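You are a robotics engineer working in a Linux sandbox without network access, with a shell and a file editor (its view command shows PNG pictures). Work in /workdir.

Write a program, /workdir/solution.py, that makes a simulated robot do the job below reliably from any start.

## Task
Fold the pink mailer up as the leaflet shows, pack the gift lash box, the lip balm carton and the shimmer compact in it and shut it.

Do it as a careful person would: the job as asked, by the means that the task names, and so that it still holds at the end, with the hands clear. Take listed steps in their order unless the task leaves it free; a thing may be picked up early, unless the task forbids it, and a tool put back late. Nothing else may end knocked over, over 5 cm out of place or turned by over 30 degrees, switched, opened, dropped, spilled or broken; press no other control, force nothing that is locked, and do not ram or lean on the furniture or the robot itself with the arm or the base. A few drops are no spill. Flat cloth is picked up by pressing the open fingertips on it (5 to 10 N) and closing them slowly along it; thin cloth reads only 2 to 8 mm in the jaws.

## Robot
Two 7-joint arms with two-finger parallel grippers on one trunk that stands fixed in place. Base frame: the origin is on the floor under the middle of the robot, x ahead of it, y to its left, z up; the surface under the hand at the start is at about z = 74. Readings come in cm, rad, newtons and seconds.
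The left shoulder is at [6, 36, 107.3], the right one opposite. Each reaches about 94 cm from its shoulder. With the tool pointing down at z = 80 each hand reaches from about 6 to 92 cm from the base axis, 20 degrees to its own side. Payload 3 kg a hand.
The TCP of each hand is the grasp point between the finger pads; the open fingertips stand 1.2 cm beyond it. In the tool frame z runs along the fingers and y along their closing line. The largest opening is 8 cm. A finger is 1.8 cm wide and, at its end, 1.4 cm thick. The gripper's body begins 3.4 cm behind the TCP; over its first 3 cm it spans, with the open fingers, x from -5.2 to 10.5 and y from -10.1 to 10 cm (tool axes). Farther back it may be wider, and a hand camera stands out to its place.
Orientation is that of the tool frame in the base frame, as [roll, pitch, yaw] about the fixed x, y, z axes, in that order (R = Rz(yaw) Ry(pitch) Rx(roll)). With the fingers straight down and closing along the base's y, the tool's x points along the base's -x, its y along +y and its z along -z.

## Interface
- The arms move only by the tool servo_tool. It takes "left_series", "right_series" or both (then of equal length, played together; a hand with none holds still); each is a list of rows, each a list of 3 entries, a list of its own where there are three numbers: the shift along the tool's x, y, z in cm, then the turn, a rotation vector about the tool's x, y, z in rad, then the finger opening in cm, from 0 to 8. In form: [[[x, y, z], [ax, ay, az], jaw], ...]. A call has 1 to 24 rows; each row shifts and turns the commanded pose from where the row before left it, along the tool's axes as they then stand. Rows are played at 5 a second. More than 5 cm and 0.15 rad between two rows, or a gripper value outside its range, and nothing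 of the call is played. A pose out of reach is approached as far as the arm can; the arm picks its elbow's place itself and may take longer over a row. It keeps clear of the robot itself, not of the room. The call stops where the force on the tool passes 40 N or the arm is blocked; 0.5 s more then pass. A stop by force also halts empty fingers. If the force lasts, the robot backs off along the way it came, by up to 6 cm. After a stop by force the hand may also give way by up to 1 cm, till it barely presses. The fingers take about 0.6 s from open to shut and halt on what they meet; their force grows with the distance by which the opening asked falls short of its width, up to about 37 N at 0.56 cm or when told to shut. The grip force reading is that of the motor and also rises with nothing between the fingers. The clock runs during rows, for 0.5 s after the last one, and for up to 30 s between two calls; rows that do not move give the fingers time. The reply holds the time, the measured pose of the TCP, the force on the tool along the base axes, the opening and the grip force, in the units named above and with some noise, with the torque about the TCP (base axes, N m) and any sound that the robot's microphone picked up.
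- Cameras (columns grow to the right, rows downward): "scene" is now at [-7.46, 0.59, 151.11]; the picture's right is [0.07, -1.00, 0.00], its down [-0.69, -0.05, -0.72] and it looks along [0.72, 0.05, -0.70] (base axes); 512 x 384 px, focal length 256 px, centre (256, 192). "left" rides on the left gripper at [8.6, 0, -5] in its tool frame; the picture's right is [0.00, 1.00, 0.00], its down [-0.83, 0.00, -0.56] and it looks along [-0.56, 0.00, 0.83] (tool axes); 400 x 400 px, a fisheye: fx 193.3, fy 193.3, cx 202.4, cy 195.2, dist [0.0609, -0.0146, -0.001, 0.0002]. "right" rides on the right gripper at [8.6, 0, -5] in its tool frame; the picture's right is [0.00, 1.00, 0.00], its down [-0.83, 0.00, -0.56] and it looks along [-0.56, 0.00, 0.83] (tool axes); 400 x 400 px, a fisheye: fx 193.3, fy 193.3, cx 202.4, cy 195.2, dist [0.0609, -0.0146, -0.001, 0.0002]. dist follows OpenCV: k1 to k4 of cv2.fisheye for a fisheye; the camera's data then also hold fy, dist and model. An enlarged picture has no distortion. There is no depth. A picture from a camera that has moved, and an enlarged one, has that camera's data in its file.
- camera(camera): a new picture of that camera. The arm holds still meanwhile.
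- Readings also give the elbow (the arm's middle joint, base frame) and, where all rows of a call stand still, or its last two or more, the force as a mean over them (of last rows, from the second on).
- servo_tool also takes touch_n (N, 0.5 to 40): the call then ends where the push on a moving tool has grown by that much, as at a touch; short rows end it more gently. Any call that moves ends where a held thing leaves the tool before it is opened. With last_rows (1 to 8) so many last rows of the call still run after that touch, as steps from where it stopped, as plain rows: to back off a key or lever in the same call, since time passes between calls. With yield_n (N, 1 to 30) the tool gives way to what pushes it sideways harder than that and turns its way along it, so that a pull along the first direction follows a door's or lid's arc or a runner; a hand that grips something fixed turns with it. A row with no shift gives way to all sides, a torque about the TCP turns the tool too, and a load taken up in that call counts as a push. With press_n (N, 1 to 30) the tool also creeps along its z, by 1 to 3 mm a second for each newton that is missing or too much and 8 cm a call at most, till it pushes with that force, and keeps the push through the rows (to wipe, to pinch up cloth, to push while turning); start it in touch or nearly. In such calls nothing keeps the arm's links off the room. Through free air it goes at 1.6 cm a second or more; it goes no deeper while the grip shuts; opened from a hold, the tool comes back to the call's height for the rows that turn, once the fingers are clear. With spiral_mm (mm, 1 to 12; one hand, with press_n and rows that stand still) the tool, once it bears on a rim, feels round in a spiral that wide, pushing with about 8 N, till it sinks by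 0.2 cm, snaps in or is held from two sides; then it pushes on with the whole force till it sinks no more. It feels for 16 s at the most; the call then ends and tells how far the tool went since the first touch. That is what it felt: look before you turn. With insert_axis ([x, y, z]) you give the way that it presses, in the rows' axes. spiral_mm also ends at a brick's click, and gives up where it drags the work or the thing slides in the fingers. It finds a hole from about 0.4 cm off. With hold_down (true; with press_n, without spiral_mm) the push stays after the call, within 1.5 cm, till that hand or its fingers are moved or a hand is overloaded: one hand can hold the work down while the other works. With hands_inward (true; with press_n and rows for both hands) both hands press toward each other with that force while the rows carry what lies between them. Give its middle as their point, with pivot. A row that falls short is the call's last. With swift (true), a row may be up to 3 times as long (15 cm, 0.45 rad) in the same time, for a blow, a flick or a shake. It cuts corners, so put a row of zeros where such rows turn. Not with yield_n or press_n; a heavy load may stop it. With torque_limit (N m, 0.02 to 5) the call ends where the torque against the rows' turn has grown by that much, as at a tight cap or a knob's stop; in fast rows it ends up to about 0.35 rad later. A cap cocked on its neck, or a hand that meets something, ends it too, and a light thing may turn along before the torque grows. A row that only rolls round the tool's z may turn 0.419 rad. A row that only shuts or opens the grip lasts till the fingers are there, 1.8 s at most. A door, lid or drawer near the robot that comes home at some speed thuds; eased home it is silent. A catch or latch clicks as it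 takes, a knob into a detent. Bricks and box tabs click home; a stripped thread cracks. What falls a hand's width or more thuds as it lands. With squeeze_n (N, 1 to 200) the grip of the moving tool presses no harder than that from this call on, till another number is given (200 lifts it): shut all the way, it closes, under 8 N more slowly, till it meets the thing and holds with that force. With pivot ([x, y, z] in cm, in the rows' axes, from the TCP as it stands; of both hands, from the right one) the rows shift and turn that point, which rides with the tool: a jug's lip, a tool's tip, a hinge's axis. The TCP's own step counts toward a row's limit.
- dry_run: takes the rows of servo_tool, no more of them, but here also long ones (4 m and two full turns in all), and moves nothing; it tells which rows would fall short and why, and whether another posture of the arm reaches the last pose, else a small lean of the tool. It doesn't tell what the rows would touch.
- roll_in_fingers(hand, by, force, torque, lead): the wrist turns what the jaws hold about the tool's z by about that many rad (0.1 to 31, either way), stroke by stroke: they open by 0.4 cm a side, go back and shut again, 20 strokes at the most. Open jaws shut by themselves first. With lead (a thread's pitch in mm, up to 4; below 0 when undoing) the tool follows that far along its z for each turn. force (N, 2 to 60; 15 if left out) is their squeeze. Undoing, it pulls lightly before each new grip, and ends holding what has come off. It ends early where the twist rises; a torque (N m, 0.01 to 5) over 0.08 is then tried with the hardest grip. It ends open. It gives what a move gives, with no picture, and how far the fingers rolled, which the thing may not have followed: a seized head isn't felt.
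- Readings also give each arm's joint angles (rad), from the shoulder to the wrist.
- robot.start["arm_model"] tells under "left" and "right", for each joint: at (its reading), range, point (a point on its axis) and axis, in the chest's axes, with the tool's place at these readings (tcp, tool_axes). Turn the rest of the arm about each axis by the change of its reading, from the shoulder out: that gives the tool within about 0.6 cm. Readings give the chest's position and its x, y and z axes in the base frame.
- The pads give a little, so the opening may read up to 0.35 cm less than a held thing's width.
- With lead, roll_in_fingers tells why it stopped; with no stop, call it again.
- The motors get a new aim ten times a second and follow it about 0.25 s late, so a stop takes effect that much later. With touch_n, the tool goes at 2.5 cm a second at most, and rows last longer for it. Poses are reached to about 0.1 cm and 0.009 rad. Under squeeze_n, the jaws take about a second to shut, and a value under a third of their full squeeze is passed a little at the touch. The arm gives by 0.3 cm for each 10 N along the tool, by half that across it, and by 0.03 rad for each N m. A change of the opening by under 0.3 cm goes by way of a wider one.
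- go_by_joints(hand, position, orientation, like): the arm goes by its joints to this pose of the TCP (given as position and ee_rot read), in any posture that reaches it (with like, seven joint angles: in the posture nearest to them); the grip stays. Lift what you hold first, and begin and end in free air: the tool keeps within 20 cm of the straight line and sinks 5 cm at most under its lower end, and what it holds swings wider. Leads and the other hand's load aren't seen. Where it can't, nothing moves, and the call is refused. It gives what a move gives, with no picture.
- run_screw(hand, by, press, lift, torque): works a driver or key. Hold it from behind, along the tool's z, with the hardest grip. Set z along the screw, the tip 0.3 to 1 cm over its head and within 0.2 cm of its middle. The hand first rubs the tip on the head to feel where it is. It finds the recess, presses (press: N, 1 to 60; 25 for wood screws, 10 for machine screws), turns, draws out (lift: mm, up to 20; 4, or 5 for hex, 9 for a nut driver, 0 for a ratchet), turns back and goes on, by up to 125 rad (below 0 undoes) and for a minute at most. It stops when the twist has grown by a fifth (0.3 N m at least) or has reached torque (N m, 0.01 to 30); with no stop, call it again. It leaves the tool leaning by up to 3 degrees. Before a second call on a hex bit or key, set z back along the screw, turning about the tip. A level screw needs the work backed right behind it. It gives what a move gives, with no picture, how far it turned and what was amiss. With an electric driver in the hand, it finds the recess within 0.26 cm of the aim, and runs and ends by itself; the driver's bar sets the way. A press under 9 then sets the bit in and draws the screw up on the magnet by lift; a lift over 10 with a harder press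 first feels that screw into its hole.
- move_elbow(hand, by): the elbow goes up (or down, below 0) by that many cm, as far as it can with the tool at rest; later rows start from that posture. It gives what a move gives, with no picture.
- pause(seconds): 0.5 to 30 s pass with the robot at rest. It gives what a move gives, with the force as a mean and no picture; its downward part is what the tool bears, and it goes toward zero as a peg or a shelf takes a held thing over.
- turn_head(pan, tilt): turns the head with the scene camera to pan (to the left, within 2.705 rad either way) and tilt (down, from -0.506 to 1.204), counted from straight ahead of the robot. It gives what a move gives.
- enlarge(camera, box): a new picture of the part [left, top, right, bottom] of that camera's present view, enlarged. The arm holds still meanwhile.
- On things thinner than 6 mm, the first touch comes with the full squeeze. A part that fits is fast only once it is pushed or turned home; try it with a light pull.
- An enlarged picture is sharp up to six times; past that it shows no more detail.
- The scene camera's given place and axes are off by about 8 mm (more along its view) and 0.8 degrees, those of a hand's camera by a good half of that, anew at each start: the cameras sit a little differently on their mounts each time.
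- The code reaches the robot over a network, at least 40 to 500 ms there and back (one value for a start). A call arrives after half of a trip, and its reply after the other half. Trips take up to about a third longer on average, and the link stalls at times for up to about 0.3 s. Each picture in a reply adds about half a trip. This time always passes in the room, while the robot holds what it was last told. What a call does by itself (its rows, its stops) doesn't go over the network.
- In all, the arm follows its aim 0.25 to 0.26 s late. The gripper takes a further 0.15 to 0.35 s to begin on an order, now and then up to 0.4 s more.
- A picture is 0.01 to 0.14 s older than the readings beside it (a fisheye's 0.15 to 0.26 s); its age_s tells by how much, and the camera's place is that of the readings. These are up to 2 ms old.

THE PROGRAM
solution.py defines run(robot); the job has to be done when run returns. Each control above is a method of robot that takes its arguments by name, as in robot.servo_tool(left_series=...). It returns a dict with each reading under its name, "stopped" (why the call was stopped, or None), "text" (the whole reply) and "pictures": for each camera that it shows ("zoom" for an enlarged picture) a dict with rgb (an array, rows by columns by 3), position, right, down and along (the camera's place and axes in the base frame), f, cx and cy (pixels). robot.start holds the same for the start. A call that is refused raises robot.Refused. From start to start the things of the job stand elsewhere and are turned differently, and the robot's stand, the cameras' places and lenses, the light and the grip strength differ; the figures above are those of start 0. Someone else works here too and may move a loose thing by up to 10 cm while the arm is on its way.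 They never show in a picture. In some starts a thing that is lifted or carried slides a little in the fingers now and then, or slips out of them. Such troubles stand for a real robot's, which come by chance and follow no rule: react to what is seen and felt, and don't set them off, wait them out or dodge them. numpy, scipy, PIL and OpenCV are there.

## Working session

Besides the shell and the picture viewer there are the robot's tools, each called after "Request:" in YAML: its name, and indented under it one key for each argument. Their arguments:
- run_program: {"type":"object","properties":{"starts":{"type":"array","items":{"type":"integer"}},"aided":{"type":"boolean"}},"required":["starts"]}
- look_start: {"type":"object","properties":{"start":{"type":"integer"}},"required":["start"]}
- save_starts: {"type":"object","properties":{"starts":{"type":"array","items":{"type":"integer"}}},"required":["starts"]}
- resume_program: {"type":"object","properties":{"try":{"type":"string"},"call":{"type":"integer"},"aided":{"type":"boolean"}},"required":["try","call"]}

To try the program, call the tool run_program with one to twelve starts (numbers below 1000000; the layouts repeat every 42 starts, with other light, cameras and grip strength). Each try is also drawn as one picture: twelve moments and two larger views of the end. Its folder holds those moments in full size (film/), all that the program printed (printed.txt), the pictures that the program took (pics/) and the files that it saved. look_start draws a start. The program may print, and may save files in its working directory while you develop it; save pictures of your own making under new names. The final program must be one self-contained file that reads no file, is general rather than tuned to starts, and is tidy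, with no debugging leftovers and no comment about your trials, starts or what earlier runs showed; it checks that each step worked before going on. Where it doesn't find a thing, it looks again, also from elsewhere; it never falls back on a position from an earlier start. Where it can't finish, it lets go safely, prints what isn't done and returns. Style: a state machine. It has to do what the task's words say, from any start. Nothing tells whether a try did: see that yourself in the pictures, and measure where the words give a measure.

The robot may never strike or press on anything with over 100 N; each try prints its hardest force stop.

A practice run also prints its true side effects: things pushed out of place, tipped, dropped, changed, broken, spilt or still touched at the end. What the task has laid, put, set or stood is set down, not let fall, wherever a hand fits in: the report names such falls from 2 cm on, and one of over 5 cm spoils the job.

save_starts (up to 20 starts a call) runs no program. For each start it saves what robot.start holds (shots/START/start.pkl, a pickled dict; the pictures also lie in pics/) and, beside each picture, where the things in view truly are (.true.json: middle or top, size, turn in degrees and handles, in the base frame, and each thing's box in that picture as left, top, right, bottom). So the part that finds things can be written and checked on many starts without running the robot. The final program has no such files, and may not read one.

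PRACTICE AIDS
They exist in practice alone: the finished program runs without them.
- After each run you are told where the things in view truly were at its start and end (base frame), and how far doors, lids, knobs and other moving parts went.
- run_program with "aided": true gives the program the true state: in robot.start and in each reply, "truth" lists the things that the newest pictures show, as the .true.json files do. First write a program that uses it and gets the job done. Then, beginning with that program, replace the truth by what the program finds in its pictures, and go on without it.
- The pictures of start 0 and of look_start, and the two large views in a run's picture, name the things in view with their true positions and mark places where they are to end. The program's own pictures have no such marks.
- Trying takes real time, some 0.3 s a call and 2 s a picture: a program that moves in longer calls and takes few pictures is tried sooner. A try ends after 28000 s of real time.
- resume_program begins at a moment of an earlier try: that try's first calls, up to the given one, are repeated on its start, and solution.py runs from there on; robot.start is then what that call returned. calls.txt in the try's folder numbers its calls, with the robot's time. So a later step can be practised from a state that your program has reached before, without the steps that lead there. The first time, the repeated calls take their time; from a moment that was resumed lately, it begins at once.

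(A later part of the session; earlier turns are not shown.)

```bash
cd /workdir && cat dev/lib.py
```

```text
import numpy as np
from scipy.spatial.transform import Rotation as Rot
np.set_printoptions(precision=2,suppress=True,linewidth=200)
def rz(a): return Rot.from_euler('z',a,degrees=True).as_matrix()
def ry(a): return Rot.from_euler('y',a,degrees=True).as_matrix()
def rx(a): return Rot.from_euler('x',a,degrees=True).as_matrix()
DOWN=np.diag([-1.,1,-1])
def V(*a): return np.array(a,float)
def cos(a): return np.cos(np.radians(a))
def sin(a): return np.sin(np.radians(a))
HAND={1:'right',-1:'left'}
def split(h,p,R):
    """tilt vector and heading of a tool pose; the heading is wrapped so that the last joint stays in range"""
    z=-R[:,2]; ax=np.cross(V(0,0,1),z); n=np.linalg.norm(ax)
    t=ax/n*np.arctan2(n,z[2]) if n>1e-9 else ax
    T=Rot.from_rotvec(-t).as_matrix()@R@DOWN
    az=np.degrees(np.arctan2(p[1]-(36 if h=='left' else -36),p[0]-6))
    return t,(np.degrees(np.arctan2(T[1,0],T[0,0]))-az+180)%360-180+az
STRICT=True
class Abort(Exception): pass
class Bot:
    def __init__(s,robot):
        s.robot=robot; s.r=robot.start; s.T={}; s.n=0; s.last=[]
        s.upd(s.r)
        if 'left_position' not in s.r: s.call('pause',seconds=0.5)
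        s.cmd={h:s.pose(h) for h in ('left','right')}
        s.jaw={h:(8 if s.r[h+'_width']>7.8 else 0 if s.r[h+'_width']<1.2 else s.r[h+'_width']) for h in ('left','right')}
    def upd(s,r):
        if 'left_position' in r: s.r=r
        t=r.get('truth')
        if t:
            if isinstance(t,dict): t=t.get('things',[])
            for x in t: s.T[x['name']]=x
            s.last=t
        return r
    def call(s,name,**k):
        s.n+=1
        return s.upd(getattr(s.robot,name)(**k))
    def pose(s,h): return np.array(s.r[h+'_position']), Rot.from_euler('xyz',s.r[h+'_ee_rot']).as_matrix()
    def force(s,h): return np.array(s.r[h+'_contact_force'])
    def tip(s,h): p,R=s.pose(h); return p+1.2*R[:,2]
    def pic(s,c='scene',box=None):
        if box is None: return s.call('camera',camera=c)['pictures'][c]
        return s.call('enlarge',camera=c,box=[float(b) for b in box])['pictures']['zoom']
    def wait(s,t): return s.call('pause',seconds=t)
    def move(s,left=None,right=None,step=3.0,astep=0.11,quiet=False,**kw):
        """each: list of (p,R,jaw) waypoints, same count for both"""
        W={h:w for h,w in (('left',left),('right',right)) if w}
        n=len(next(iter(W.values())))
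        seq={h:[] for h in W}; cur={h:s.cmd[h]+(s.jaw[h],) for h in W}
        for i in range(n):
            m=1; T={}
            for h in W:
                p,R,j=W[h][i]; T[h]=split(h,*cur[h][:2]),split(h,p,R); (t0,y0),(t1,y1)=T[h]
                turn=np.hypot(np.linalg.norm(t1-t0),np.radians(y1-y0))
                m=max(m,int(np.ceil(np.linalg.norm(p-cur[h][0])/step-1e-6)),int(np.ceil(turn/astep-1e-6)))
            for h in W:
                p,R,j=W[h][i]; p0,R0,j0=cur[h]; (t0,y0),(t1,y1)=T[h]
                if j is None: j=j0
                for k in range(1,m+1): seq[h].append((p0+(p-p0)*k/m,Rot.from_rotvec(t0+(t1-t0)*k/m).as_matrix()@rz(y0+(y1-y0)*k/m)@DOWN,j))
                cur[h]=(p,R,j)
        N=len(next(iter(seq.values())))
        for a in range(0,N,24):
            args={}
            for h in W:
                p0,R0=s.cmd[h] if a==0 else seq[h][a-1][:2]; rows=[]
                for p,R,j in seq[h][a:a+24]:
                    rows.append([[float(x) for x in R0.T@(p-p0)],[float(x) for x in Rot.from_matrix(R0.T@R).as_rotvec()],float(j)]); p0,R0=p,R
                    s.jaw[h]=j
                args[h+'_series']=rows
            r=s.call('servo_tool',**args,**kw)
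            if r['stopped']: break
        bad=False
        for h in W:
            p,R=s.pose(h); far=np.linalg.norm(p-cur[h][0])>0.9 or Rot.from_matrix(R.T@cur[h][1]).magnitude()>0.06
            bad=bad or (((far and 'press_n' not in kw) or r['stopped']) and 'touch_n' not in kw)
            if r['stopped'] or 'press_n' in kw or 'yield_n' in kw or far: s.cmd[h]=(p,R)
            else: s.cmd[h]=cur[h][:2]
        if not quiet or bad:
            for h in W:
                p,R=s.pose(h)
                print(f"#{s.n} t={r['time_s']} {h[0]} e",p-cur[h][0],f"{np.degrees(Rot.from_matrix(R.T@cur[h][1]).magnitude()):.1f}d F",r[h+'_contact_force'],'w',r[h+'_width'],(r['stopped'] or '')[:70])
        if bad and STRICT and (r['stopped'] or max(np.linalg.norm(s.pose(h)[0]-cur[h][0]) for h in W)>2): print(r['text'][-300:]); raise Abort()
        extra=[l for l in r['text'].split('\n') if not l.startswith(('left','right','time','chest','head','truth','stopped','stops so'))]
        if extra and (bad or any(w in r['text'] for w in('click','thud','heard','sound'))): print('   TEXT',' | '.join(extra)[:400])
        return r
    def go(s,h,*w,**k): return s.move(**{h:list(w)},**k)
    def shift(s,h,d,jaw=None,**k): p,R=s.cmd[h]; return s.go(h,(p+d,R,jaw),**k)
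    def grip(s,h,jaw,**k): p,R=s.cmd[h]; return s.go(h,(p,R,jaw),**k)
PIV={'back wall':(0,6.4),'front wall':(0,-6.4),'left outer wall':(-10.33,0),'right outer wall':(10.33,0)}
class Frame:
    def __init__(s,x,y,yaw,z=74): s.o=V(x,y,z); s.yaw=yaw; s.R=rz(yaw)
    def p(s,*a): return s.o+s.R@V(*a).ravel()
    def d(s,*a): return s.R@V(*a).ravel()
    def inv(s,p): return s.R.T@(np.array(p)-s.o)
    def sub(s,x,y,yaw): o=s.p(x,y,0); return Frame(o[0],o[1],s.yaw+yaw,o[2])
    def tool(s,cam,pitch=0,roll=0):
        """cam: direction of tool +x; pitch>0 raises the camera side (hand leans away from the camera side)"""
        return s.R@rz(cam+180)@DOWN@ry(pitch)@rx(roll)
    def __repr__(s): return f'Frame({s.o[0]:.2f},{s.o[1]:.2f},{s.yaw:.2f})'
def true_frame(b):
    m=b.T['pink mailer']; yaw=m['yaw']
    A=[(0,0)];B=[m['centre'][:2]]
    for x in b.last:
        n=x['name'][12:]
        if n in PIV: A.append(PIV[n]);B.append(x['pivot'][:2])
    A=np.array(A,float);B=np.array(B);a=A-A.mean(0);c=B-B.mean(0)
    if len(A)>2:
        y=np.degrees(np.arctan2((a[:,0]*c[:,1]-a[:,1]*c[:,0]).sum(),(a*c).sum())); yaw=yaw+np.clip((y-yaw+180)%360-180,-.5,.5)
    o=B.mean(0)-rz(yaw)[:2,:2]@A.mean(0)
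    return Frame(o[0],o[1],yaw)
def at(p,R,jaw=0,off=(0,0,1.2)): return (p-R@V(*off),R,jaw)
def snap(b,F,w=26,c=(0,4,3),more=()):
    if not hasattr(b,'cam'): b.cam=b.pic('scene')
    P=b.cam; A={}
    for cc,ww in [(c,w)]+list(more):
        q=F.p(*cc)-P['position']; z=q@P['along']
        u=P['cx']+P['f']*(q@P['right'])/z; v=P['cy']+P['f']*(q@P['down'])/z; ww=P['f']*ww/z
        r=b.pic('scene',[max(0,u-ww),max(0,v-ww*.75),min(512,u+ww),min(384,v+ww*.75)])
        for x in b.last:
            if 'now' in x: A[''.join(w[0] for w in x['name'].split()[2:])]=x['now']
    m=b.T['pink mailer']
    print(f'   snap#{b.n}',m['centre'],m['yaw'],'tilt',m['tilt'],' '.join(f'{k}={v:.0f}' for k,v in A.items())); return r
def touch(b,h,d,dist,n=3,step=0.06):
    r=b.shift(h,d*dist,step=step,touch_n=n)
    return r['stopped']
def hold(b,h,F,xy,R,n=20,z=0.28,up=8,jaw=8,side=V(0,0,0)):
    low=abs(R[2,0])*0.87
    b.go(h,at(F.p(*xy,up),R,jaw),at(F.p(*xy,z+low+0.6),R,jaw),quiet=True)
    b.go(h,at(F.p(*xy,z+low),R,jaw),step=0.2,quiet=True)
    p,R=b.cmd[h]
    kw=dict(press_n=n,hold_down=True,insert_axis=[float(x) for x in R.T@V(0,0,-1)])
    out=p-V(6,36 if h=='left' else -36,0); out[2]=0; out/=np.linalg.norm(out)
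    d=(side-0.3*n*out)/22
    b.go(h,*[(p+d*min(1,i/5),R,jaw) for i in range(1,10)],**kw)
def tail():
    for i in range(40): print(' '*100)
def run(robot):
    try: run_(robot)
    except Abort: print('ABORT')
    finally: tail()
def ang(b,h):
    b.pic(h); return ' '.join(f"{''.join(w[0] for w in x['name'].split()[2:])}={x['now']:.0f}" for x in b.last if 'now' in x and abs(x['now'])>0.6)
def rot(ax,a): return Rot.from_rotvec(np.array(ax)*np.radians(a)).as_matrix()
def now(b,h,name): b.pic(h); return [x['now'] for x in b.last if x['name'].endswith(name)]
```

```bash
cd /workdir && cat dev/steps.py && cat dev/e11.py && cat mk.sh pr.sh && ls runs
```

```text
Z=V(0,0,1)
def lerp(x,xs,ys): return float(np.interp(x,xs,ys))
def state(b,h,t=''):
    b.pic(h); m=b.T['pink mailer']
    print(f'   [{t}]#{b.n}',m['centre'],m['yaw'],'tilt',m['tilt'],' '.join(f"{''.join(w[0] for w in x['name'].split()[2:])}={x['now']:.0f}" for x in b.last if 'now' in x and abs(x['now'])>1.5),'L',b.force('left'),'R',b.force('right'))
def walk(b,h,H,v,L,cam,W,n,rise,psi):
    """get a fingertip's face under the edge of a flat flap; returns B(u,w,rho,psi,phi), edge u, give, rho"""
    S=W+2.8; R0=H.tool(cam); sy=np.sign(R0[:,1]@H.d(0,1,0)); sx=-np.sign(R0[:,0]@H.d(1,0,0))
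    oA=(0.87*sx,sy*S/2,1.2); oB=(0.87*sx,-sy*S/2,1.2)
    def Rr(rho,psi,phi=0): return rot(H.d(0,1,0),phi)@rot(Z,psi)@rot(H.d(1,0,0),rho)@R0
    A=lambda u,w,rho,psi: at(H.p(u,v+S/2,w),Rr(rho,psi),W,oA)
    B=lambda u,w,rho,psi,phi=0: at(H.p(u,v-S/2,w),Rr(rho,psi,phi),W,oB)
    def where(o): p,Q=b.pose(h); return H.inv(p+Q@V(*o))
    def fu(): return H.R.T@b.force(h)
    z=0.06; u=L-n/22
    b.go(h,A(L+0.7,10,0,psi),A(L+0.7,1.2,0,psi),quiet=True)
    b.go(h,*[A(L+0.7,w,0,psi) for w in (0.8,0.5,0.3,0.18,z)],A(u,z,0,psi),step=0.12,quiet=True) 
    for i in range(3):
        f=fu()[0]; print('   press',where(oA),fu())
        if f>n*0.78: break
        u-=np.clip((n-f)/20,0.1,0.4); b.go(h,A(u,z,0,psi),step=0.1,quiet=True)
    e=where(oA)[0]; rho=np.degrees(np.arcsin(rise/S))
    b.go(h,*[A(u,z+S*sin(a),a,psi) for a in np.linspace(0,rho,7)[1:]],*[A(u,z+rise,rho,a) for a in np.linspace(psi,0,4)[1:]],*[B(u,z,rho,a) for a in np.linspace(0,-psi,4)[1:]],quiet=True)
    print('   B in',where(oB),fu())
    return B,e,e-u,rho
def front_wall(b,F,h='right',g='left'):
    hold(b,g,F,(-3.5,3),F.tool(90,-35),n=20,side=F.d(0,-3,0))
    H=F.sub(0,-6.4,-90); L=6.3; psi=5; rise=0.5
    B,e,d,rho=walk(b,h,H,5,L,0,2,9,rise,psi)
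    def Q(w,phi): return B(e-L+np.sqrt(L*L-(w+rise-0.1)**2)-rise*np.tan(np.radians(phi))-lerp(w,[1.5,4],[d*0.85,0.15]),w,rho,-psi,phi)
    b.go(h,*[Q(0.06+1.74*sin(a),a) for a in np.linspace(2,16,8)],*[Q(w,16) for w in np.linspace(0.7,2.6,9)],*[Q(w,16) for w in np.linspace(2.9,4.8,7)])
    def S(a): k=lerp(a,[60,90],[1,0]); return B(e-L+4.85*cos(a)/sin(a)+0.14,4.85,rho*k,-psi*k,16*k)
    b.go(h,*[S(a) for a in range(60,97,4)],quiet=True); b.wait(2); state(b,h,'fw up')
    b.go(h,*[S(a) for a in (80,65)],B(7,4.85,0,0,0),B(7,12,0,0,0),step=1,quiet=True)
    b.shift(g,V(0,0,3),quiet=True); b.shift(g,V(0,10,15),quiet=True)
def wall_grip(F,h,x,a,jaw,r=3.6,z=0):
    """jaws round the front wall standing at angle a"""
    R=rot(F.d(1,0,0),90-a)@F.tool(0 if h=='right' else 180)
    return at(F.p(x,-6.4-r*cos(a),z+0.14+r*sin(a)),R,jaw)
def pinch_front(b,F,h,x,a=58,upto=90):
    b.go(h,wall_grip(F,h,x,a,5,14),wall_grip(F,h,x,a,5,7.5),quiet=True)
    b.go(h,wall_grip(F,h,x,a,5),step=1,quiet=True); b.grip(h,0,squeeze_n=200)
    if upto!=a: b.go(h,*[wall_grip(F,h,x,t,0) for t in np.linspace(a,upto,8)[1:]],quiet=True)
def carry(b,F,G,h,x,a):
    n=int(max(np.linalg.norm(G.o-F.o)/1.0,abs(G.yaw-F.yaw)/3))+2
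    P=[Frame(*(F.o+(G.o-F.o)*t)[:2],F.yaw+(G.yaw-F.yaw)*t) for t in np.linspace(0,1,n)]
    b.go(h,*[wall_grip(f,h,x,a,0,z=0.4) for f in P],wall_grip(G,h,x,a,0))
def let_go_front(b,F,h,x,a):
    b.go(h,wall_grip(F,h,x,a,4),quiet=True); b.go(h,wall_grip(F,h,x,a,4,14),quiet=True)
def tilted(F,w,axis,y,a):
    """pose w turned by a about the line along X through (y, table)"""
    p,R,j=w; Q=rot(F.d(*axis),a); c=F.p(0,y,0); return (c+Q@(p-c),Q@R,j)
def back_wall(b,F,h='left',g='right',top=158):
    s=-1
    def tool(phi,lead=0): return rot(Z,s*lead)@rot(F.d(0,s,0),phi)@F.tool(90+90*s)
    def S(a,r=13.8):
        lead=18*sin(a)*lerp(a,[35,70],[0,1]); phi=lerp(a,[90,140],[86,76])
        k=0.87*abs(cos(a))+1.4*abs(sin(a))+0.14
        return at(F.p(s*11.5,6.4+r*cos(a)+k*sin(a),0.14+r*sin(a)-k*cos(a)),tool(phi,lead),0)
    T=lambda x,w,phi: at(F.p(s*x,20.2,w),tool(phi),0)
    G=lambda t: (tilted(F,wall_grip(F,g,3,58,0),(1,0,0),30.8,-t)[0],wall_grip(F,g,3,58,0)[1],0)
    b.move(**{h:[T(18,12,45),T(18,1.2,45)],g:[G(0),G(0)]},quiet=True)
    b.go(g,*[G(t) for t in np.linspace(0,22,6)],quiet=True)
    b.go(h,T(13.2,1.2,45),step=1.2,quiet=True)
    t=np.linspace(0,1,13)[1:]
    b.move(**{h:[T(lerp(k,[0,1],[13.2,11.5]),lerp(k,[0,1],[1.2,5.8]),lerp(k,[0,1],[45,86])) for k in t],g:[G(22*(1-k)) for k in t]})
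    let_go_front(b,F,g,3,58)
    hold(b,g,F,(1,-0.5),F.tool(-90),n=15,z=1.2,up=12)
    b.go(h,*[S(a) for a in range(32,86,4)])
    b.go(h,*[S(a) for a in (70,55,42,34)],quiet=True)
    b.shift(g,V(0,0,10),quiet=True)
    hold(b,g,F,(20.5,0),F.tool(0,-8),n=18,up=10)
    b.go(h,*[S(a,lerp(a,[50,120],[14.3,13.4])) for a in range(40,121,5)],quiet=True)
    b.go(h,*[S(a,13.4) for a in np.linspace(125,top,6)]); b.wait(5)
    b.go(h,*[S(a,13.4) for a in np.linspace(top,65,12)],quiet=True)
    b.shift(h,F.d(s*8,0,4),quiet=True)
    b.shift(g,V(0,0,12),quiet=True)
def lean(F,cam,out=0,back=0,s=1):
    """hand heading cam, leaning toward the side s and toward the lid"""
    t=F.d(-back,s*out,0); return Rot.from_rotvec(np.radians(t)).as_matrix()@F.tool(cam)
def ear_pose(F,s,side,wall,a):
    """a nearly level fingertip on the outer face of an ear at angle a; side +1 back, -1 front"""
    up=F.d(0,side*cos(wall),sin(wall)); inw=F.d(0,-side*sin(wall),cos(wall)); out=F.d(s,0,0)
    d=out*cos(a)+inw*sin(a); n=inw*cos(a)-out*sin(a)
    R=rot(Z,-s*(15 if side<0 else 3))@rot(F.d(0,s,0),76)@F.tool(90+90*s)
    c=F.p(10*s,6.4*side,0.14)+up*4.6+d*lerp(a,[30,110],[4,3.2])-n*0.14
    m=R.T@n; o=V(0.87*np.clip(m[0]*8,-1,1),1.4*np.clip(m[1]*3,-1,1),0)
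    return at(c-n*(n@(R@o)),R,0)
def grip_pose(F,s,x=6,a=87,jaw=0,roll=0,z=0):
    """the hand of side s round the front wall; roll raises the other side of the blank"""
    p,R,j=wall_grip(F,HAND[s],s*x,a,jaw,z=z); Q=rot(F.d(0,s,0),roll); c=F.p(s*10.33,0,0)
    return c+Q@(p-c),Q@R,j
def side_pose(F,s,u,w,phi,jaw=0,y=-1,off=1.4):
    """inner finger's sole at u outside the outer wall's hinge, height w; off: from its pad inward"""
    R=lean(F,-90,phi,0,s); sy=-np.sign(R[:,1]@F.d(s,0,0))
    return at(F.p(s*(10.33+u),y,w),R,jaw,(0,sy*(jaw/2+off),1.2))
def take_front(b,F,s,a=55,x=6):
    g=HAND[s]
    b.go(g,grip_pose(F,s,x,a,5,z=10),wall_grip(F,g,s*x,a,5,7.5),quiet=True)
    b.go(g,grip_pose(F,s,x,a,5),step=1,quiet=True); b.grip(g,0,quiet=True)
    b.go(g,*[grip_pose(F,s,x,t) for t in np.linspace(a,87,7)[1:]],grip_pose(F,s,x,z=-0.25))
def ears(b,F,s,bw):
    h=HAND[s]
    for side,wall,top,back in((-1,87,146,70),(1,bw,122,50)):
        P=lambda a: ear_pose(F,s,side,wall,a)
        p,R,_=P(-14); out=F.d(s*4,0,0)
        b.go(h,(p+out+V(0,0,3),R,0),(p+out,R,0),quiet=True)
        b.go(h,P(-14),*[P(a) for a in np.linspace(-5,top,18)]); b.wait(3); state(b,h,'ear')
        p,R,_=P(back)
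        b.go(h,*[P(a) for a in np.linspace(top,back,7)[1:]],(p+F.d(s*8,0,0),R,0),quiet=True)
def chain(o,t,r):
    """point of the inner wall's outer face, r from its hinge; outer wall at o, both top creases together at t"""
    d=V(cos(o+t),sin(o+t))
    return V(0,0.14)+6.3*V(cos(o),sin(o))+0.68*V(cos(o+t/2),sin(o+t/2))+r*d+0.14*V(d[1],-d[0])
def side_up(b,F,s):
    h=HAND[s]; g=HAND[-s]; rho=17
    def under(ro,o,phi,lap,gap=0):
        e=V(20.66,0)+chain(o,0,6.2); e=V(e[0]*cos(ro)-e[1]*sin(ro),e[0]*sin(ro)+e[1]*cos(ro))-V(20.66,0)
        return side_pose(F,s,e[0]-lap*sin(phi)+gap,e[1]-lap*cos(phi),phi)
    p,R,_=under(rho,0,45,2.2,3)
    b.go(h,(p+V(0,0,4),R,0),(p,R,0),quiet=True)
    b.go(g,*[grip_pose(F,-s,roll=a) for a in np.linspace(0,rho,6)]); state(b,h,'rolled')
    b.go(h,under(rho,0,45,2.2,0.3),step=1,quiet=True)
    K=np.linspace(0,1,13)[1:]
    b.move(**{h:[under(rho*(1-k),48*k,45-4*k,2.2+0.6*k) for k in K],g:[grip_pose(F,-s,roll=rho*(1-k),z=-0.5*k) for k in K]}); state(b,h,'unrolled')
    b.go(h,*[side_pose(F,s,*chain(o,6,3.4),lerp(o,[48,90],[41,26])) for o in np.linspace(52,90,9)]); state(b,h,'up')
    b.go(h,*[side_pose(F,s,*chain(90,t,3.6),lerp(t,[0,60,90],[26,18,6])) for t in np.linspace(12,88,12)]); state(b,h,'level')
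    c=chain(90,88,3.6)
    b.go(h,*[side_pose(F,s,*c,lerp(j,[0,4],[6,14]),j) for j in (1,2,3,4)],quiet=True); state(b,h,'open')
    def down(t,r,off,phi,gap): c=chain(90,t,r); return side_pose(F,s,*c,phi,(-c[0]-off*cos(phi)+gap)/cos(phi),off=off)
    b.go(h,*[down(t,lerp(t,[90,140],[3.0,3.7]),lerp(t,[90,112],[0.8,0]),lerp(t,[90,140],[14,4]),lerp(t,[90,120],[1.0,0.3])) for t in np.linspace(95,140,10)]); state(b,h,'down')
    b.go(h,*[down(t,lerp(t,[140,165],[3.7,4.0]),0,0,0.2) for t in np.linspace(145,175,7)]); state(b,h,'near')
    b.grip(h,0); b.wait(1); state(b,h,'shut')
    b.grip(h,3); b.shift(h,V(0,0,8),quiet=True); state(b,h,'off')
def run_(robot):
    b=Bot(robot); G=Frame(47,24,-90)
    back_wall(b,G); b.shift('left',V(0,5,6),quiet=True); snap(b,G); F=true_frame(b); print(F,b.n)
    take_front(b,F,1); state(b,'left','taken'); ears(b,F,-1,82); snap(b,F,16,(-6,0,4)); print(b.n)
    side_up(b,F,-1); snap(b,F,16,(-6,0,4))
#!/bin/bash
cd /workdir; cat dev/lib.py "$@" > solution.py; python3 -m py_compile solution.py
#!/bin/bash
cd /workdir; d=$(ls -d runs/* | tail -1); echo $d; grep -v '^ *$' $d/printed.txt | sed -E 's/ [a-z]{1,3}=-?0\b//g' | cut -c1-${1:-150}
003_start1
004_start1
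005_start1
006_start1
007_start1
008_start1
009_start1
010_start1
011_start1
012_start1
013_start1
014_start1
015_start1
016_start1
017_start1
018_start1
019_start1
020_start1
021_start1
022_start1
023_start1
024_start1
025_start1
026_start1
027_start1
028_start1
029_start1
030_start1
031_start1
032_start1
033_start1
```

```bash
cd /workdir && cat dev/geo.py; ls runs/033_start1 runs/033_start1/film; cat runs/033_start1/calls.txt | tail -50
```

```text
exec(open('/workdir/dev/lib.py').read()); exec(open('/workdir/dev/steps.py').read())
import cv2
def rect(a,b,c,d): return [(a,c),(b,c),(b,d),(a,d)]
PAN={'floor':(None,None,None,rect(-10.33,10.33,-6.4,6.4)),
 'fw':('floor',(0,-6.4),(-1,0),rect(-10,10,-12.7,-6.4)),'bw':('floor',(0,6.4),(1,0),rect(-10,10,6.4,12.7)),
 'l':('bw',(0,12.7),(1,0),rect(-9.22,9.22,12.7,25.16)),'tf':('l',(0,25.16),(1,0),[(-8.7,25.16),(8.7,25.16),(8.7,29.3),(7.2,30.8),(-7.2,30.8),(-8.7,29.3)])}
for s,n in((1,'r'),(-1,'l')):
    m=lambda P:[(s*x,y) for x,y in P]
    PAN[n+'fe']=('fw',(10*s,0),(0,-s),m([(10,-6.7),(10,-12.55),(13.6,-12.3),(15.9,-11),(15.9,-7.1)]))
    PAN[n+'be']=('bw',(10*s,0),(0,-s),m([(10,6.7),(10,12.55),(13.6,12.3),(15.9,11),(15.9,7.1)]))
    PAN[n+'ow']=('floor',(10.33*s,0),(0,-s),m(rect(10.33,16.63,-6.55,6.55)))
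    PAN[n+'wt']=(n+'ow',(16.63*s,0),(0,-s),m(rect(16.63,17.31,-6.2,6.2)))
    PAN[n+'iw']=(n+'wt',(17.31*s,0),(0,-s),m([(17.31,-6.2),(23.52,-5.9),(23.52,5.9),(17.31,6.2)]))
    PAN[n+'lw']=('l',(9.22*s,0),(0,-s),m([(9.22,12.8),(11.3,13.6),(13.3,15.5),(14.6,18.1),(14.6,22.7),(9.22,24.5)]))
def samp(P):
    P=np.array(P,float); out=[]
    for a,b in zip(P,np.roll(P,-1,0)): out+=list(np.linspace(a,b,int(np.linalg.norm(b-a)/0.3)+2))
    for x in np.arange(P[:,0].min(),P[:,0].max(),0.5):
        for y in np.arange(P[:,1].min(),P[:,1].max(),0.5):
            if cv2.pointPolygonTest(P.astype('f4'),(x,y),False)>0: out.append((x,y))
    return np.c_[np.array(out),np.full(len(out),0.14)]
PTS={n:samp(p[3]) for n,p in PAN.items()}
def blank(**A):
    T={};out={}
    for n,(par,pv,ax,_) in PAN.items():
        if par is None: T[n]=(np.eye(3),np.zeros(3))
        else:
            Q=rot((*ax,0),A.get(n,0)); c=V(*pv,0.14); R,t=T[par]; T[n]=(R@Q,R@(c-Q@c)+t)
        out[n]=PTS[n]@T[n][0].T+T[n][1]
    return out
def boxes(w):
    B={'body':(-2.2,2.2,-10.2,10.2,-6,-3.4),'body2':(-3.1,3.1,-9.8,9.8,-10.3,-6),'block':(-5.2,-3,-2.5,2.5,-9.5,-4.5),'cam':(3,10.5,-2.2,2.2,-7,-3.3),'wrist':(-4.6,4.6,-4.6,4.6,-32,-10.3)}
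    for s in(1,-1):
        B['tip%+d'%s]=(-.87,.87,*sorted((s*w/2,s*(w/2+1.4))),-.6,1.2); B['base%+d'%s]=(-1.05,1.05,*sorted((s*(w/2+.5),s*(w/2+2.6))),-3.4,-1.4)
    return B
def sd(q,b):
    b=np.array(b).reshape(3,2); d=np.abs(q-b.mean(1))-(b[:,1]-b[:,0])/2
    return (np.linalg.norm(np.maximum(d,0),axis=1)+np.minimum(d.max(1),0)).min()
def hand_pts(w):
    p,R,j=w; out={}
    for n,b in boxes(j).items():
        g=np.stack(np.meshgrid(*[np.linspace(b[i],b[i+1],int((b[i+1]-b[i])/1)+2) for i in(0,2,4)]),-1).reshape(-1,3); out[n]=g@R.T+p
    return out
def check(w,B,other=None,lim=1.0,t=''):
    p,R,j=w; res=[]; O=dict(B)
    if other is not None: O.update({'o_'+k:v for k,v in hand_pts(other).items()})
    for n,b in boxes(j).items():
        for k,P in O.items():
            d=sd((P-p)@R,b)
            if d<lim: res.append((d,f'{n}/{k}'))
    for n,P in hand_pts(w).items():
        if P[:,2].min()<lim: res.append((P[:,2].min(),n+'/table'))
    print(t,' '.join(f'{k}={d:.1f}' for d,k in sorted(res)[:7]))
F0=Frame(0,0,0,0)
runs/033_start1:
calls.txt
film
film.png
pics
printed.txt
solution.py

runs/033_start1/film:
00_62s.png
01_73s.png
02_79s.png
03_94s.png
04_110s.png
05_118s.png
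06_126s.png
07_133s.png
08_153s.png
09_171s.png
10_184s.png
11_200s.png
38 103.3 s servo_tool
39 105.9 s servo_tool
40 110.1 s servo_tool
41 112.1 s servo_tool
42 117.9 s pause
43 121.3 s servo_tool
44 122.9 s servo_tool
45 124.5 s servo_tool
46 125.9 s servo_tool
47 126.2 s camera
48 126.7 s enlarge
49 129.4 s servo_tool
50 131.2 s servo_tool
51 133.0 s servo_tool
52 135.2 s servo_tool
53 135.5 s camera
54 138.7 s servo_tool
55 143.5 s servo_tool
56 147.3 s pause
57 147.7 s camera
58 150.4 s servo_tool
59 152.6 s servo_tool
60 157.4 s servo_tool
61 161.2 s pause
62 161.5 s camera
63 164.2 s servo_tool
64 164.5 s enlarge
65 169.1 s servo_tool
66 171.1 s servo_tool
67 171.4 s camera
68 173.0 s servo_tool
69 176.2 s servo_tool
70 176.5 s camera
71 179.3 s servo_tool
72 179.6 s camera
73 184.0 s servo_tool
74 184.3 s camera
75 186.0 s servo_tool
76 186.4 s camera
77 189.8 s servo_tool
78 190.1 s camera
79 192.4 s servo_tool
80 192.8 s camera
81 194.1 s servo_tool
82 195.9 s pause
83 196.2 s camera
84 197.7 s servo_tool
85 199.1 s servo_tool
86 199.4 s camera
87 199.9 s enlarge
```

View /workdir/runs/033_start1/film.png

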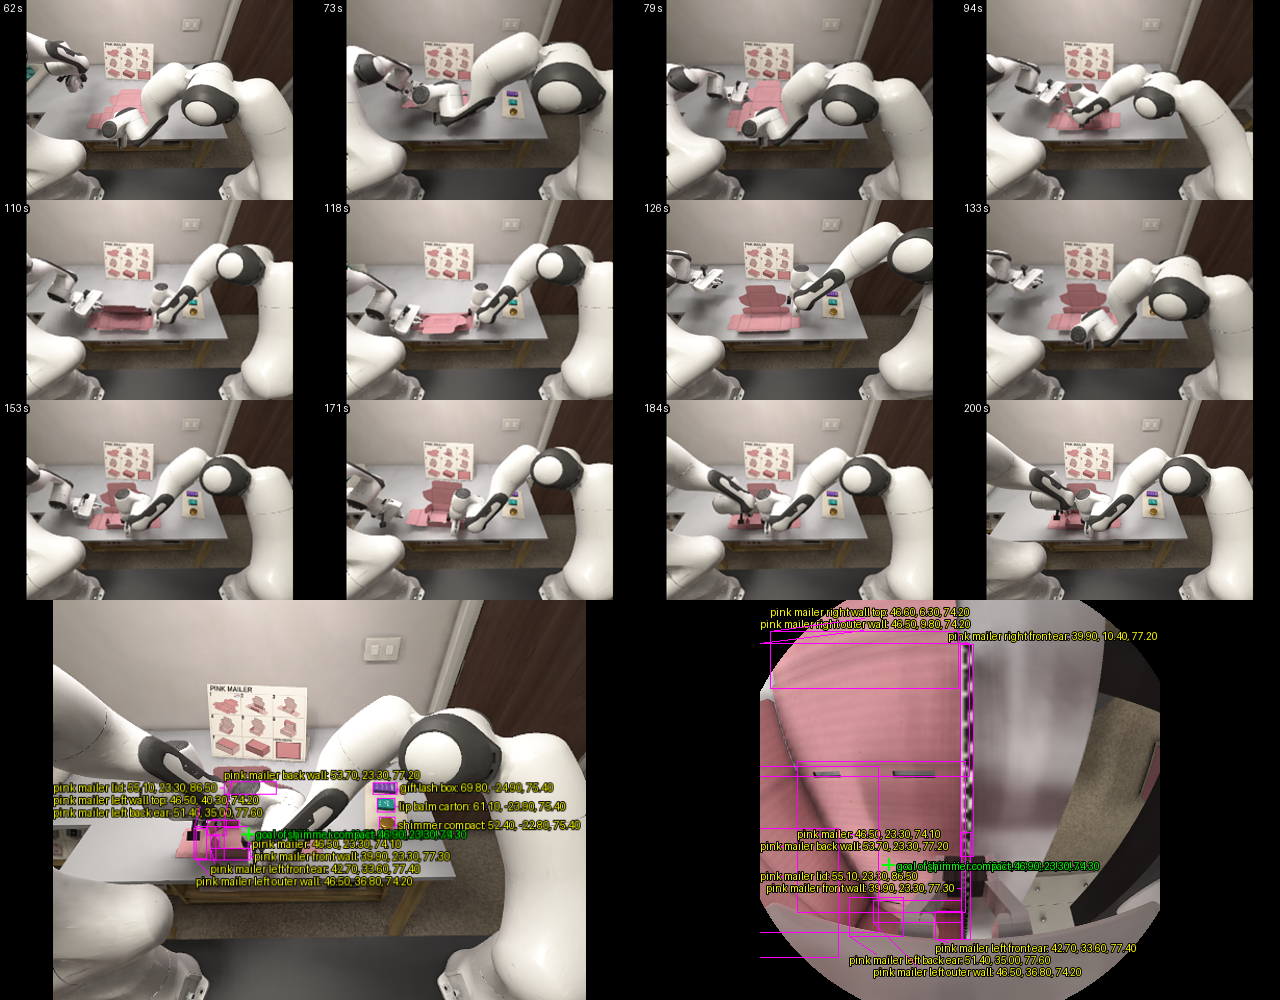

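```bash
cd /workdir && ./pr.sh 200; ls runs/033_start1/pics
```

```text
runs/033_start1
#5 t=77.9 l e [-0.04  0.02 -0.  ] 0.5d F [-1.0, 1.0, -0.7] w 0.02 
#5 t=77.9 r e [ 0.16 -0.17  0.07] 0.2d F [0.0, -0.3, 0.3] w 0.24 
#10 t=89.8 r e [ 0.38 -0.   -0.89] 0.3d F [0.3, -0.4, 14.5] w 8.0 
#11 t=93.4 l e [0.02 0.08 0.11] 0.3d F [1.0, -0.5, -1.5] w 0.02 
#13 t=97.5 r e [-0.23 -0.11 -1.02] 0.2d F [-0.6, 1.0, 0.2] w 8.01 
#16 t=105.9 r e [0.21 0.19 0.  ] 0.2d F [0.2, 0.6, 18.7] w 7.97 
#18 t=112.1 l e [-0.07 -0.04  0.09] 0.3d F [2.4, -0.1, 1.5] w 0.02 
   snap#25 [46.2, 23.4, 74.1] -89.0 tilt 0 rbe=-1 llw=10 l=8 bw=80 fw=50
Frame(46.20,23.36,-89.50) 25
#26 t=129.4 r e [-0.41 -0.09 -0.99] 0.4d F [0.2, 0.0, 0.7] w 5.01 
#29 t=135.2 r e [ 0.19 -0.1   0.34] 0.5d F [-0.9, 0.0, 5.0] w 0.27 
   [taken]#30 [46.5, 23.3, 74.2] -90.0 tilt 0 fw=86 bw=75 l=8 llw=10 L [ 1.   0.  -0.2] R [-0.9  0.   5. ]
#32 t=143.5 l e [-0.02  0.11  0.15] 0.4d F [0.0, 1.2, 0.4] w 0.02 
   [ear]#34 [46.4, 23.3, 74.1] -90.0 tilt 0 lfe=146 fw=86 llw=10 bw=75 L [1.3 0.5 1.1] R [-0.8 -1.1  3.2]
#37 t=157.4 l e [0.05 0.45 0.13] 1.3d F [-0.4, 7.8, 1.7] w 0.02 
   [ear]#39 [46.8, 22.9, 74.2] -92.0 tilt 0 lbe=94 fw=86 lfe=84 llw=25 bw=89 l=7 L [0.6 6.9 1.6] R [ 0.5 -4.4  6.4]
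   snap#41 [46.5, 23.2, 74.1] -90.0 tilt 0 fw=86 lbe=53 llw=10 bw=80 lfe=84
41
#43 t=171.1 r e [0.19 0.06 0.28] 0.9d F [0.3, 0.8, 4.6] w 0.26 
   [rolled]#44 [46.5, 22.4, 76.5] -90.0 tilt 9 fw=86 row=2 rwt=6 bw=79 lbe=53 L [0.2 1.2 1.3] R [0.3 0.8 4.6]
#46 t=176.2 l e [-0.06  0.11  0.14] 0.2d F [-1.1, -0.5, 0.3] w 0.02 
#46 t=176.2 r e [ 0.24 -0.07  0.49] 1.5d F [-1.0, -1.9, 7.6] w 0.27 
   [unrolled]#47 [46.5, 23.3, 74.1] -90.0 tilt 0 fw=86 lfe=84 lbe=53 llw=10 bw=76 L [-1.1 -0.5  0.3] R [-1.  -1.9  7.6]
#48 t=179.3 l e [-0.11  0.11  0.13] 0.1d F [-0.6, 0.7, 0.3] w 0.02 
   [up]#49 [46.5, 23.3, 74.1] -90.0 tilt 0 fw=86 lfe=84 lbe=53 llw=10 bw=76 L [-0.6  0.7  0.3] R [ 0.4 -0.8  7.2]
#50 t=184.0 l e [-0.12  0.06  0.2 ] 0.5d F [-0.1, 0.0, -0.3] w 0.02 
   [level]#51 [46.5, 23.3, 74.1] -90.0 tilt 0 lfe=84 fw=86 lbe=53 llw=10 bw=76 l=8 L [-0.1  0.  -0.3] R [-0.2 -1.8  7.5]
   [open]#53 [46.5, 23.3, 74.1] -90.0 tilt 0 lfe=84 fw=86 lbe=53 llw=10 bw=76 L [ 0.   0.  -0.3] R [ 0.3 -1.7  9.3]
#54 t=189.8 l e [-0.07  0.09  0.06] 0.5d F [-0.3, -0.1, -0.1] w 3.47 
   [down]#55 [46.5, 23.3, 74.1] -90.0 tilt 0 lfe=84 fw=86 lbe=53 llw=10 bw=76 L [-0.3 -0.1 -0.1] R [-0.4  0.1  8. ]
#56 t=192.4 l e [-0.08  0.1   0.13] 0.6d F [0.1, 0.2, 1.3] w 1.34 
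   [near]#57 [46.5, 23.3, 74.1] -90.0 tilt 0 lfe=85 fw=86 lbe=53 llw=10 bw=76 L [0.1 0.2 1.3] R [-0.5 -0.6  6.3]
#58 t=194.1 l e [-0.08  0.13  0.17] 0.4d F [-0.6, 1.2, 1.3] w 0.26 
   [shut]#60 [46.5, 23.3, 74.1] -90.0 tilt 0 lfe=90 fw=86 lbe=53 llw=10 bw=76 L [0.1 0.6 1.2] R [ 0.  -1.4  9.9]
#61 t=197.7 l e [-0.1   0.13  0.18] 0.3d F [0.0, -0.5, -0.1] w 2.92 
   [off]#63 [46.5, 23.3, 74.1] -90.0 tilt 0 fw=86 lfe=84 llw=10 lbe=53 l=8 bw=76 L [ 0.1  0.2 -0.5] R [ 0.1 -1.2  7.5]
   snap#64 [46.5, 23.3, 74.2] -90.0 tilt 0 fw=86 lfe=84 llw=10 lbe=53 rwt=1 l=8 bw=76
034_left.json
034_left.png
067_scene.json
067_scene.png
068_zoom.json
068_zoom.png
074_left.json
074_left.png
079_left.json
079_left.png
086_left.json
086_left.png
088_zoom.json
088_zoom.png
092_left.json
092_left.png
095_left.json
095_left.png
097_left.json
097_left.png
100_left.json
100_left.png
102_left.json
102_left.png
104_left.json
104_left.png
106_left.json
106_left.png
110_left.json
110_left.png
113_left.json
113_left.png
114_zoom.json
114_zoom.png
```

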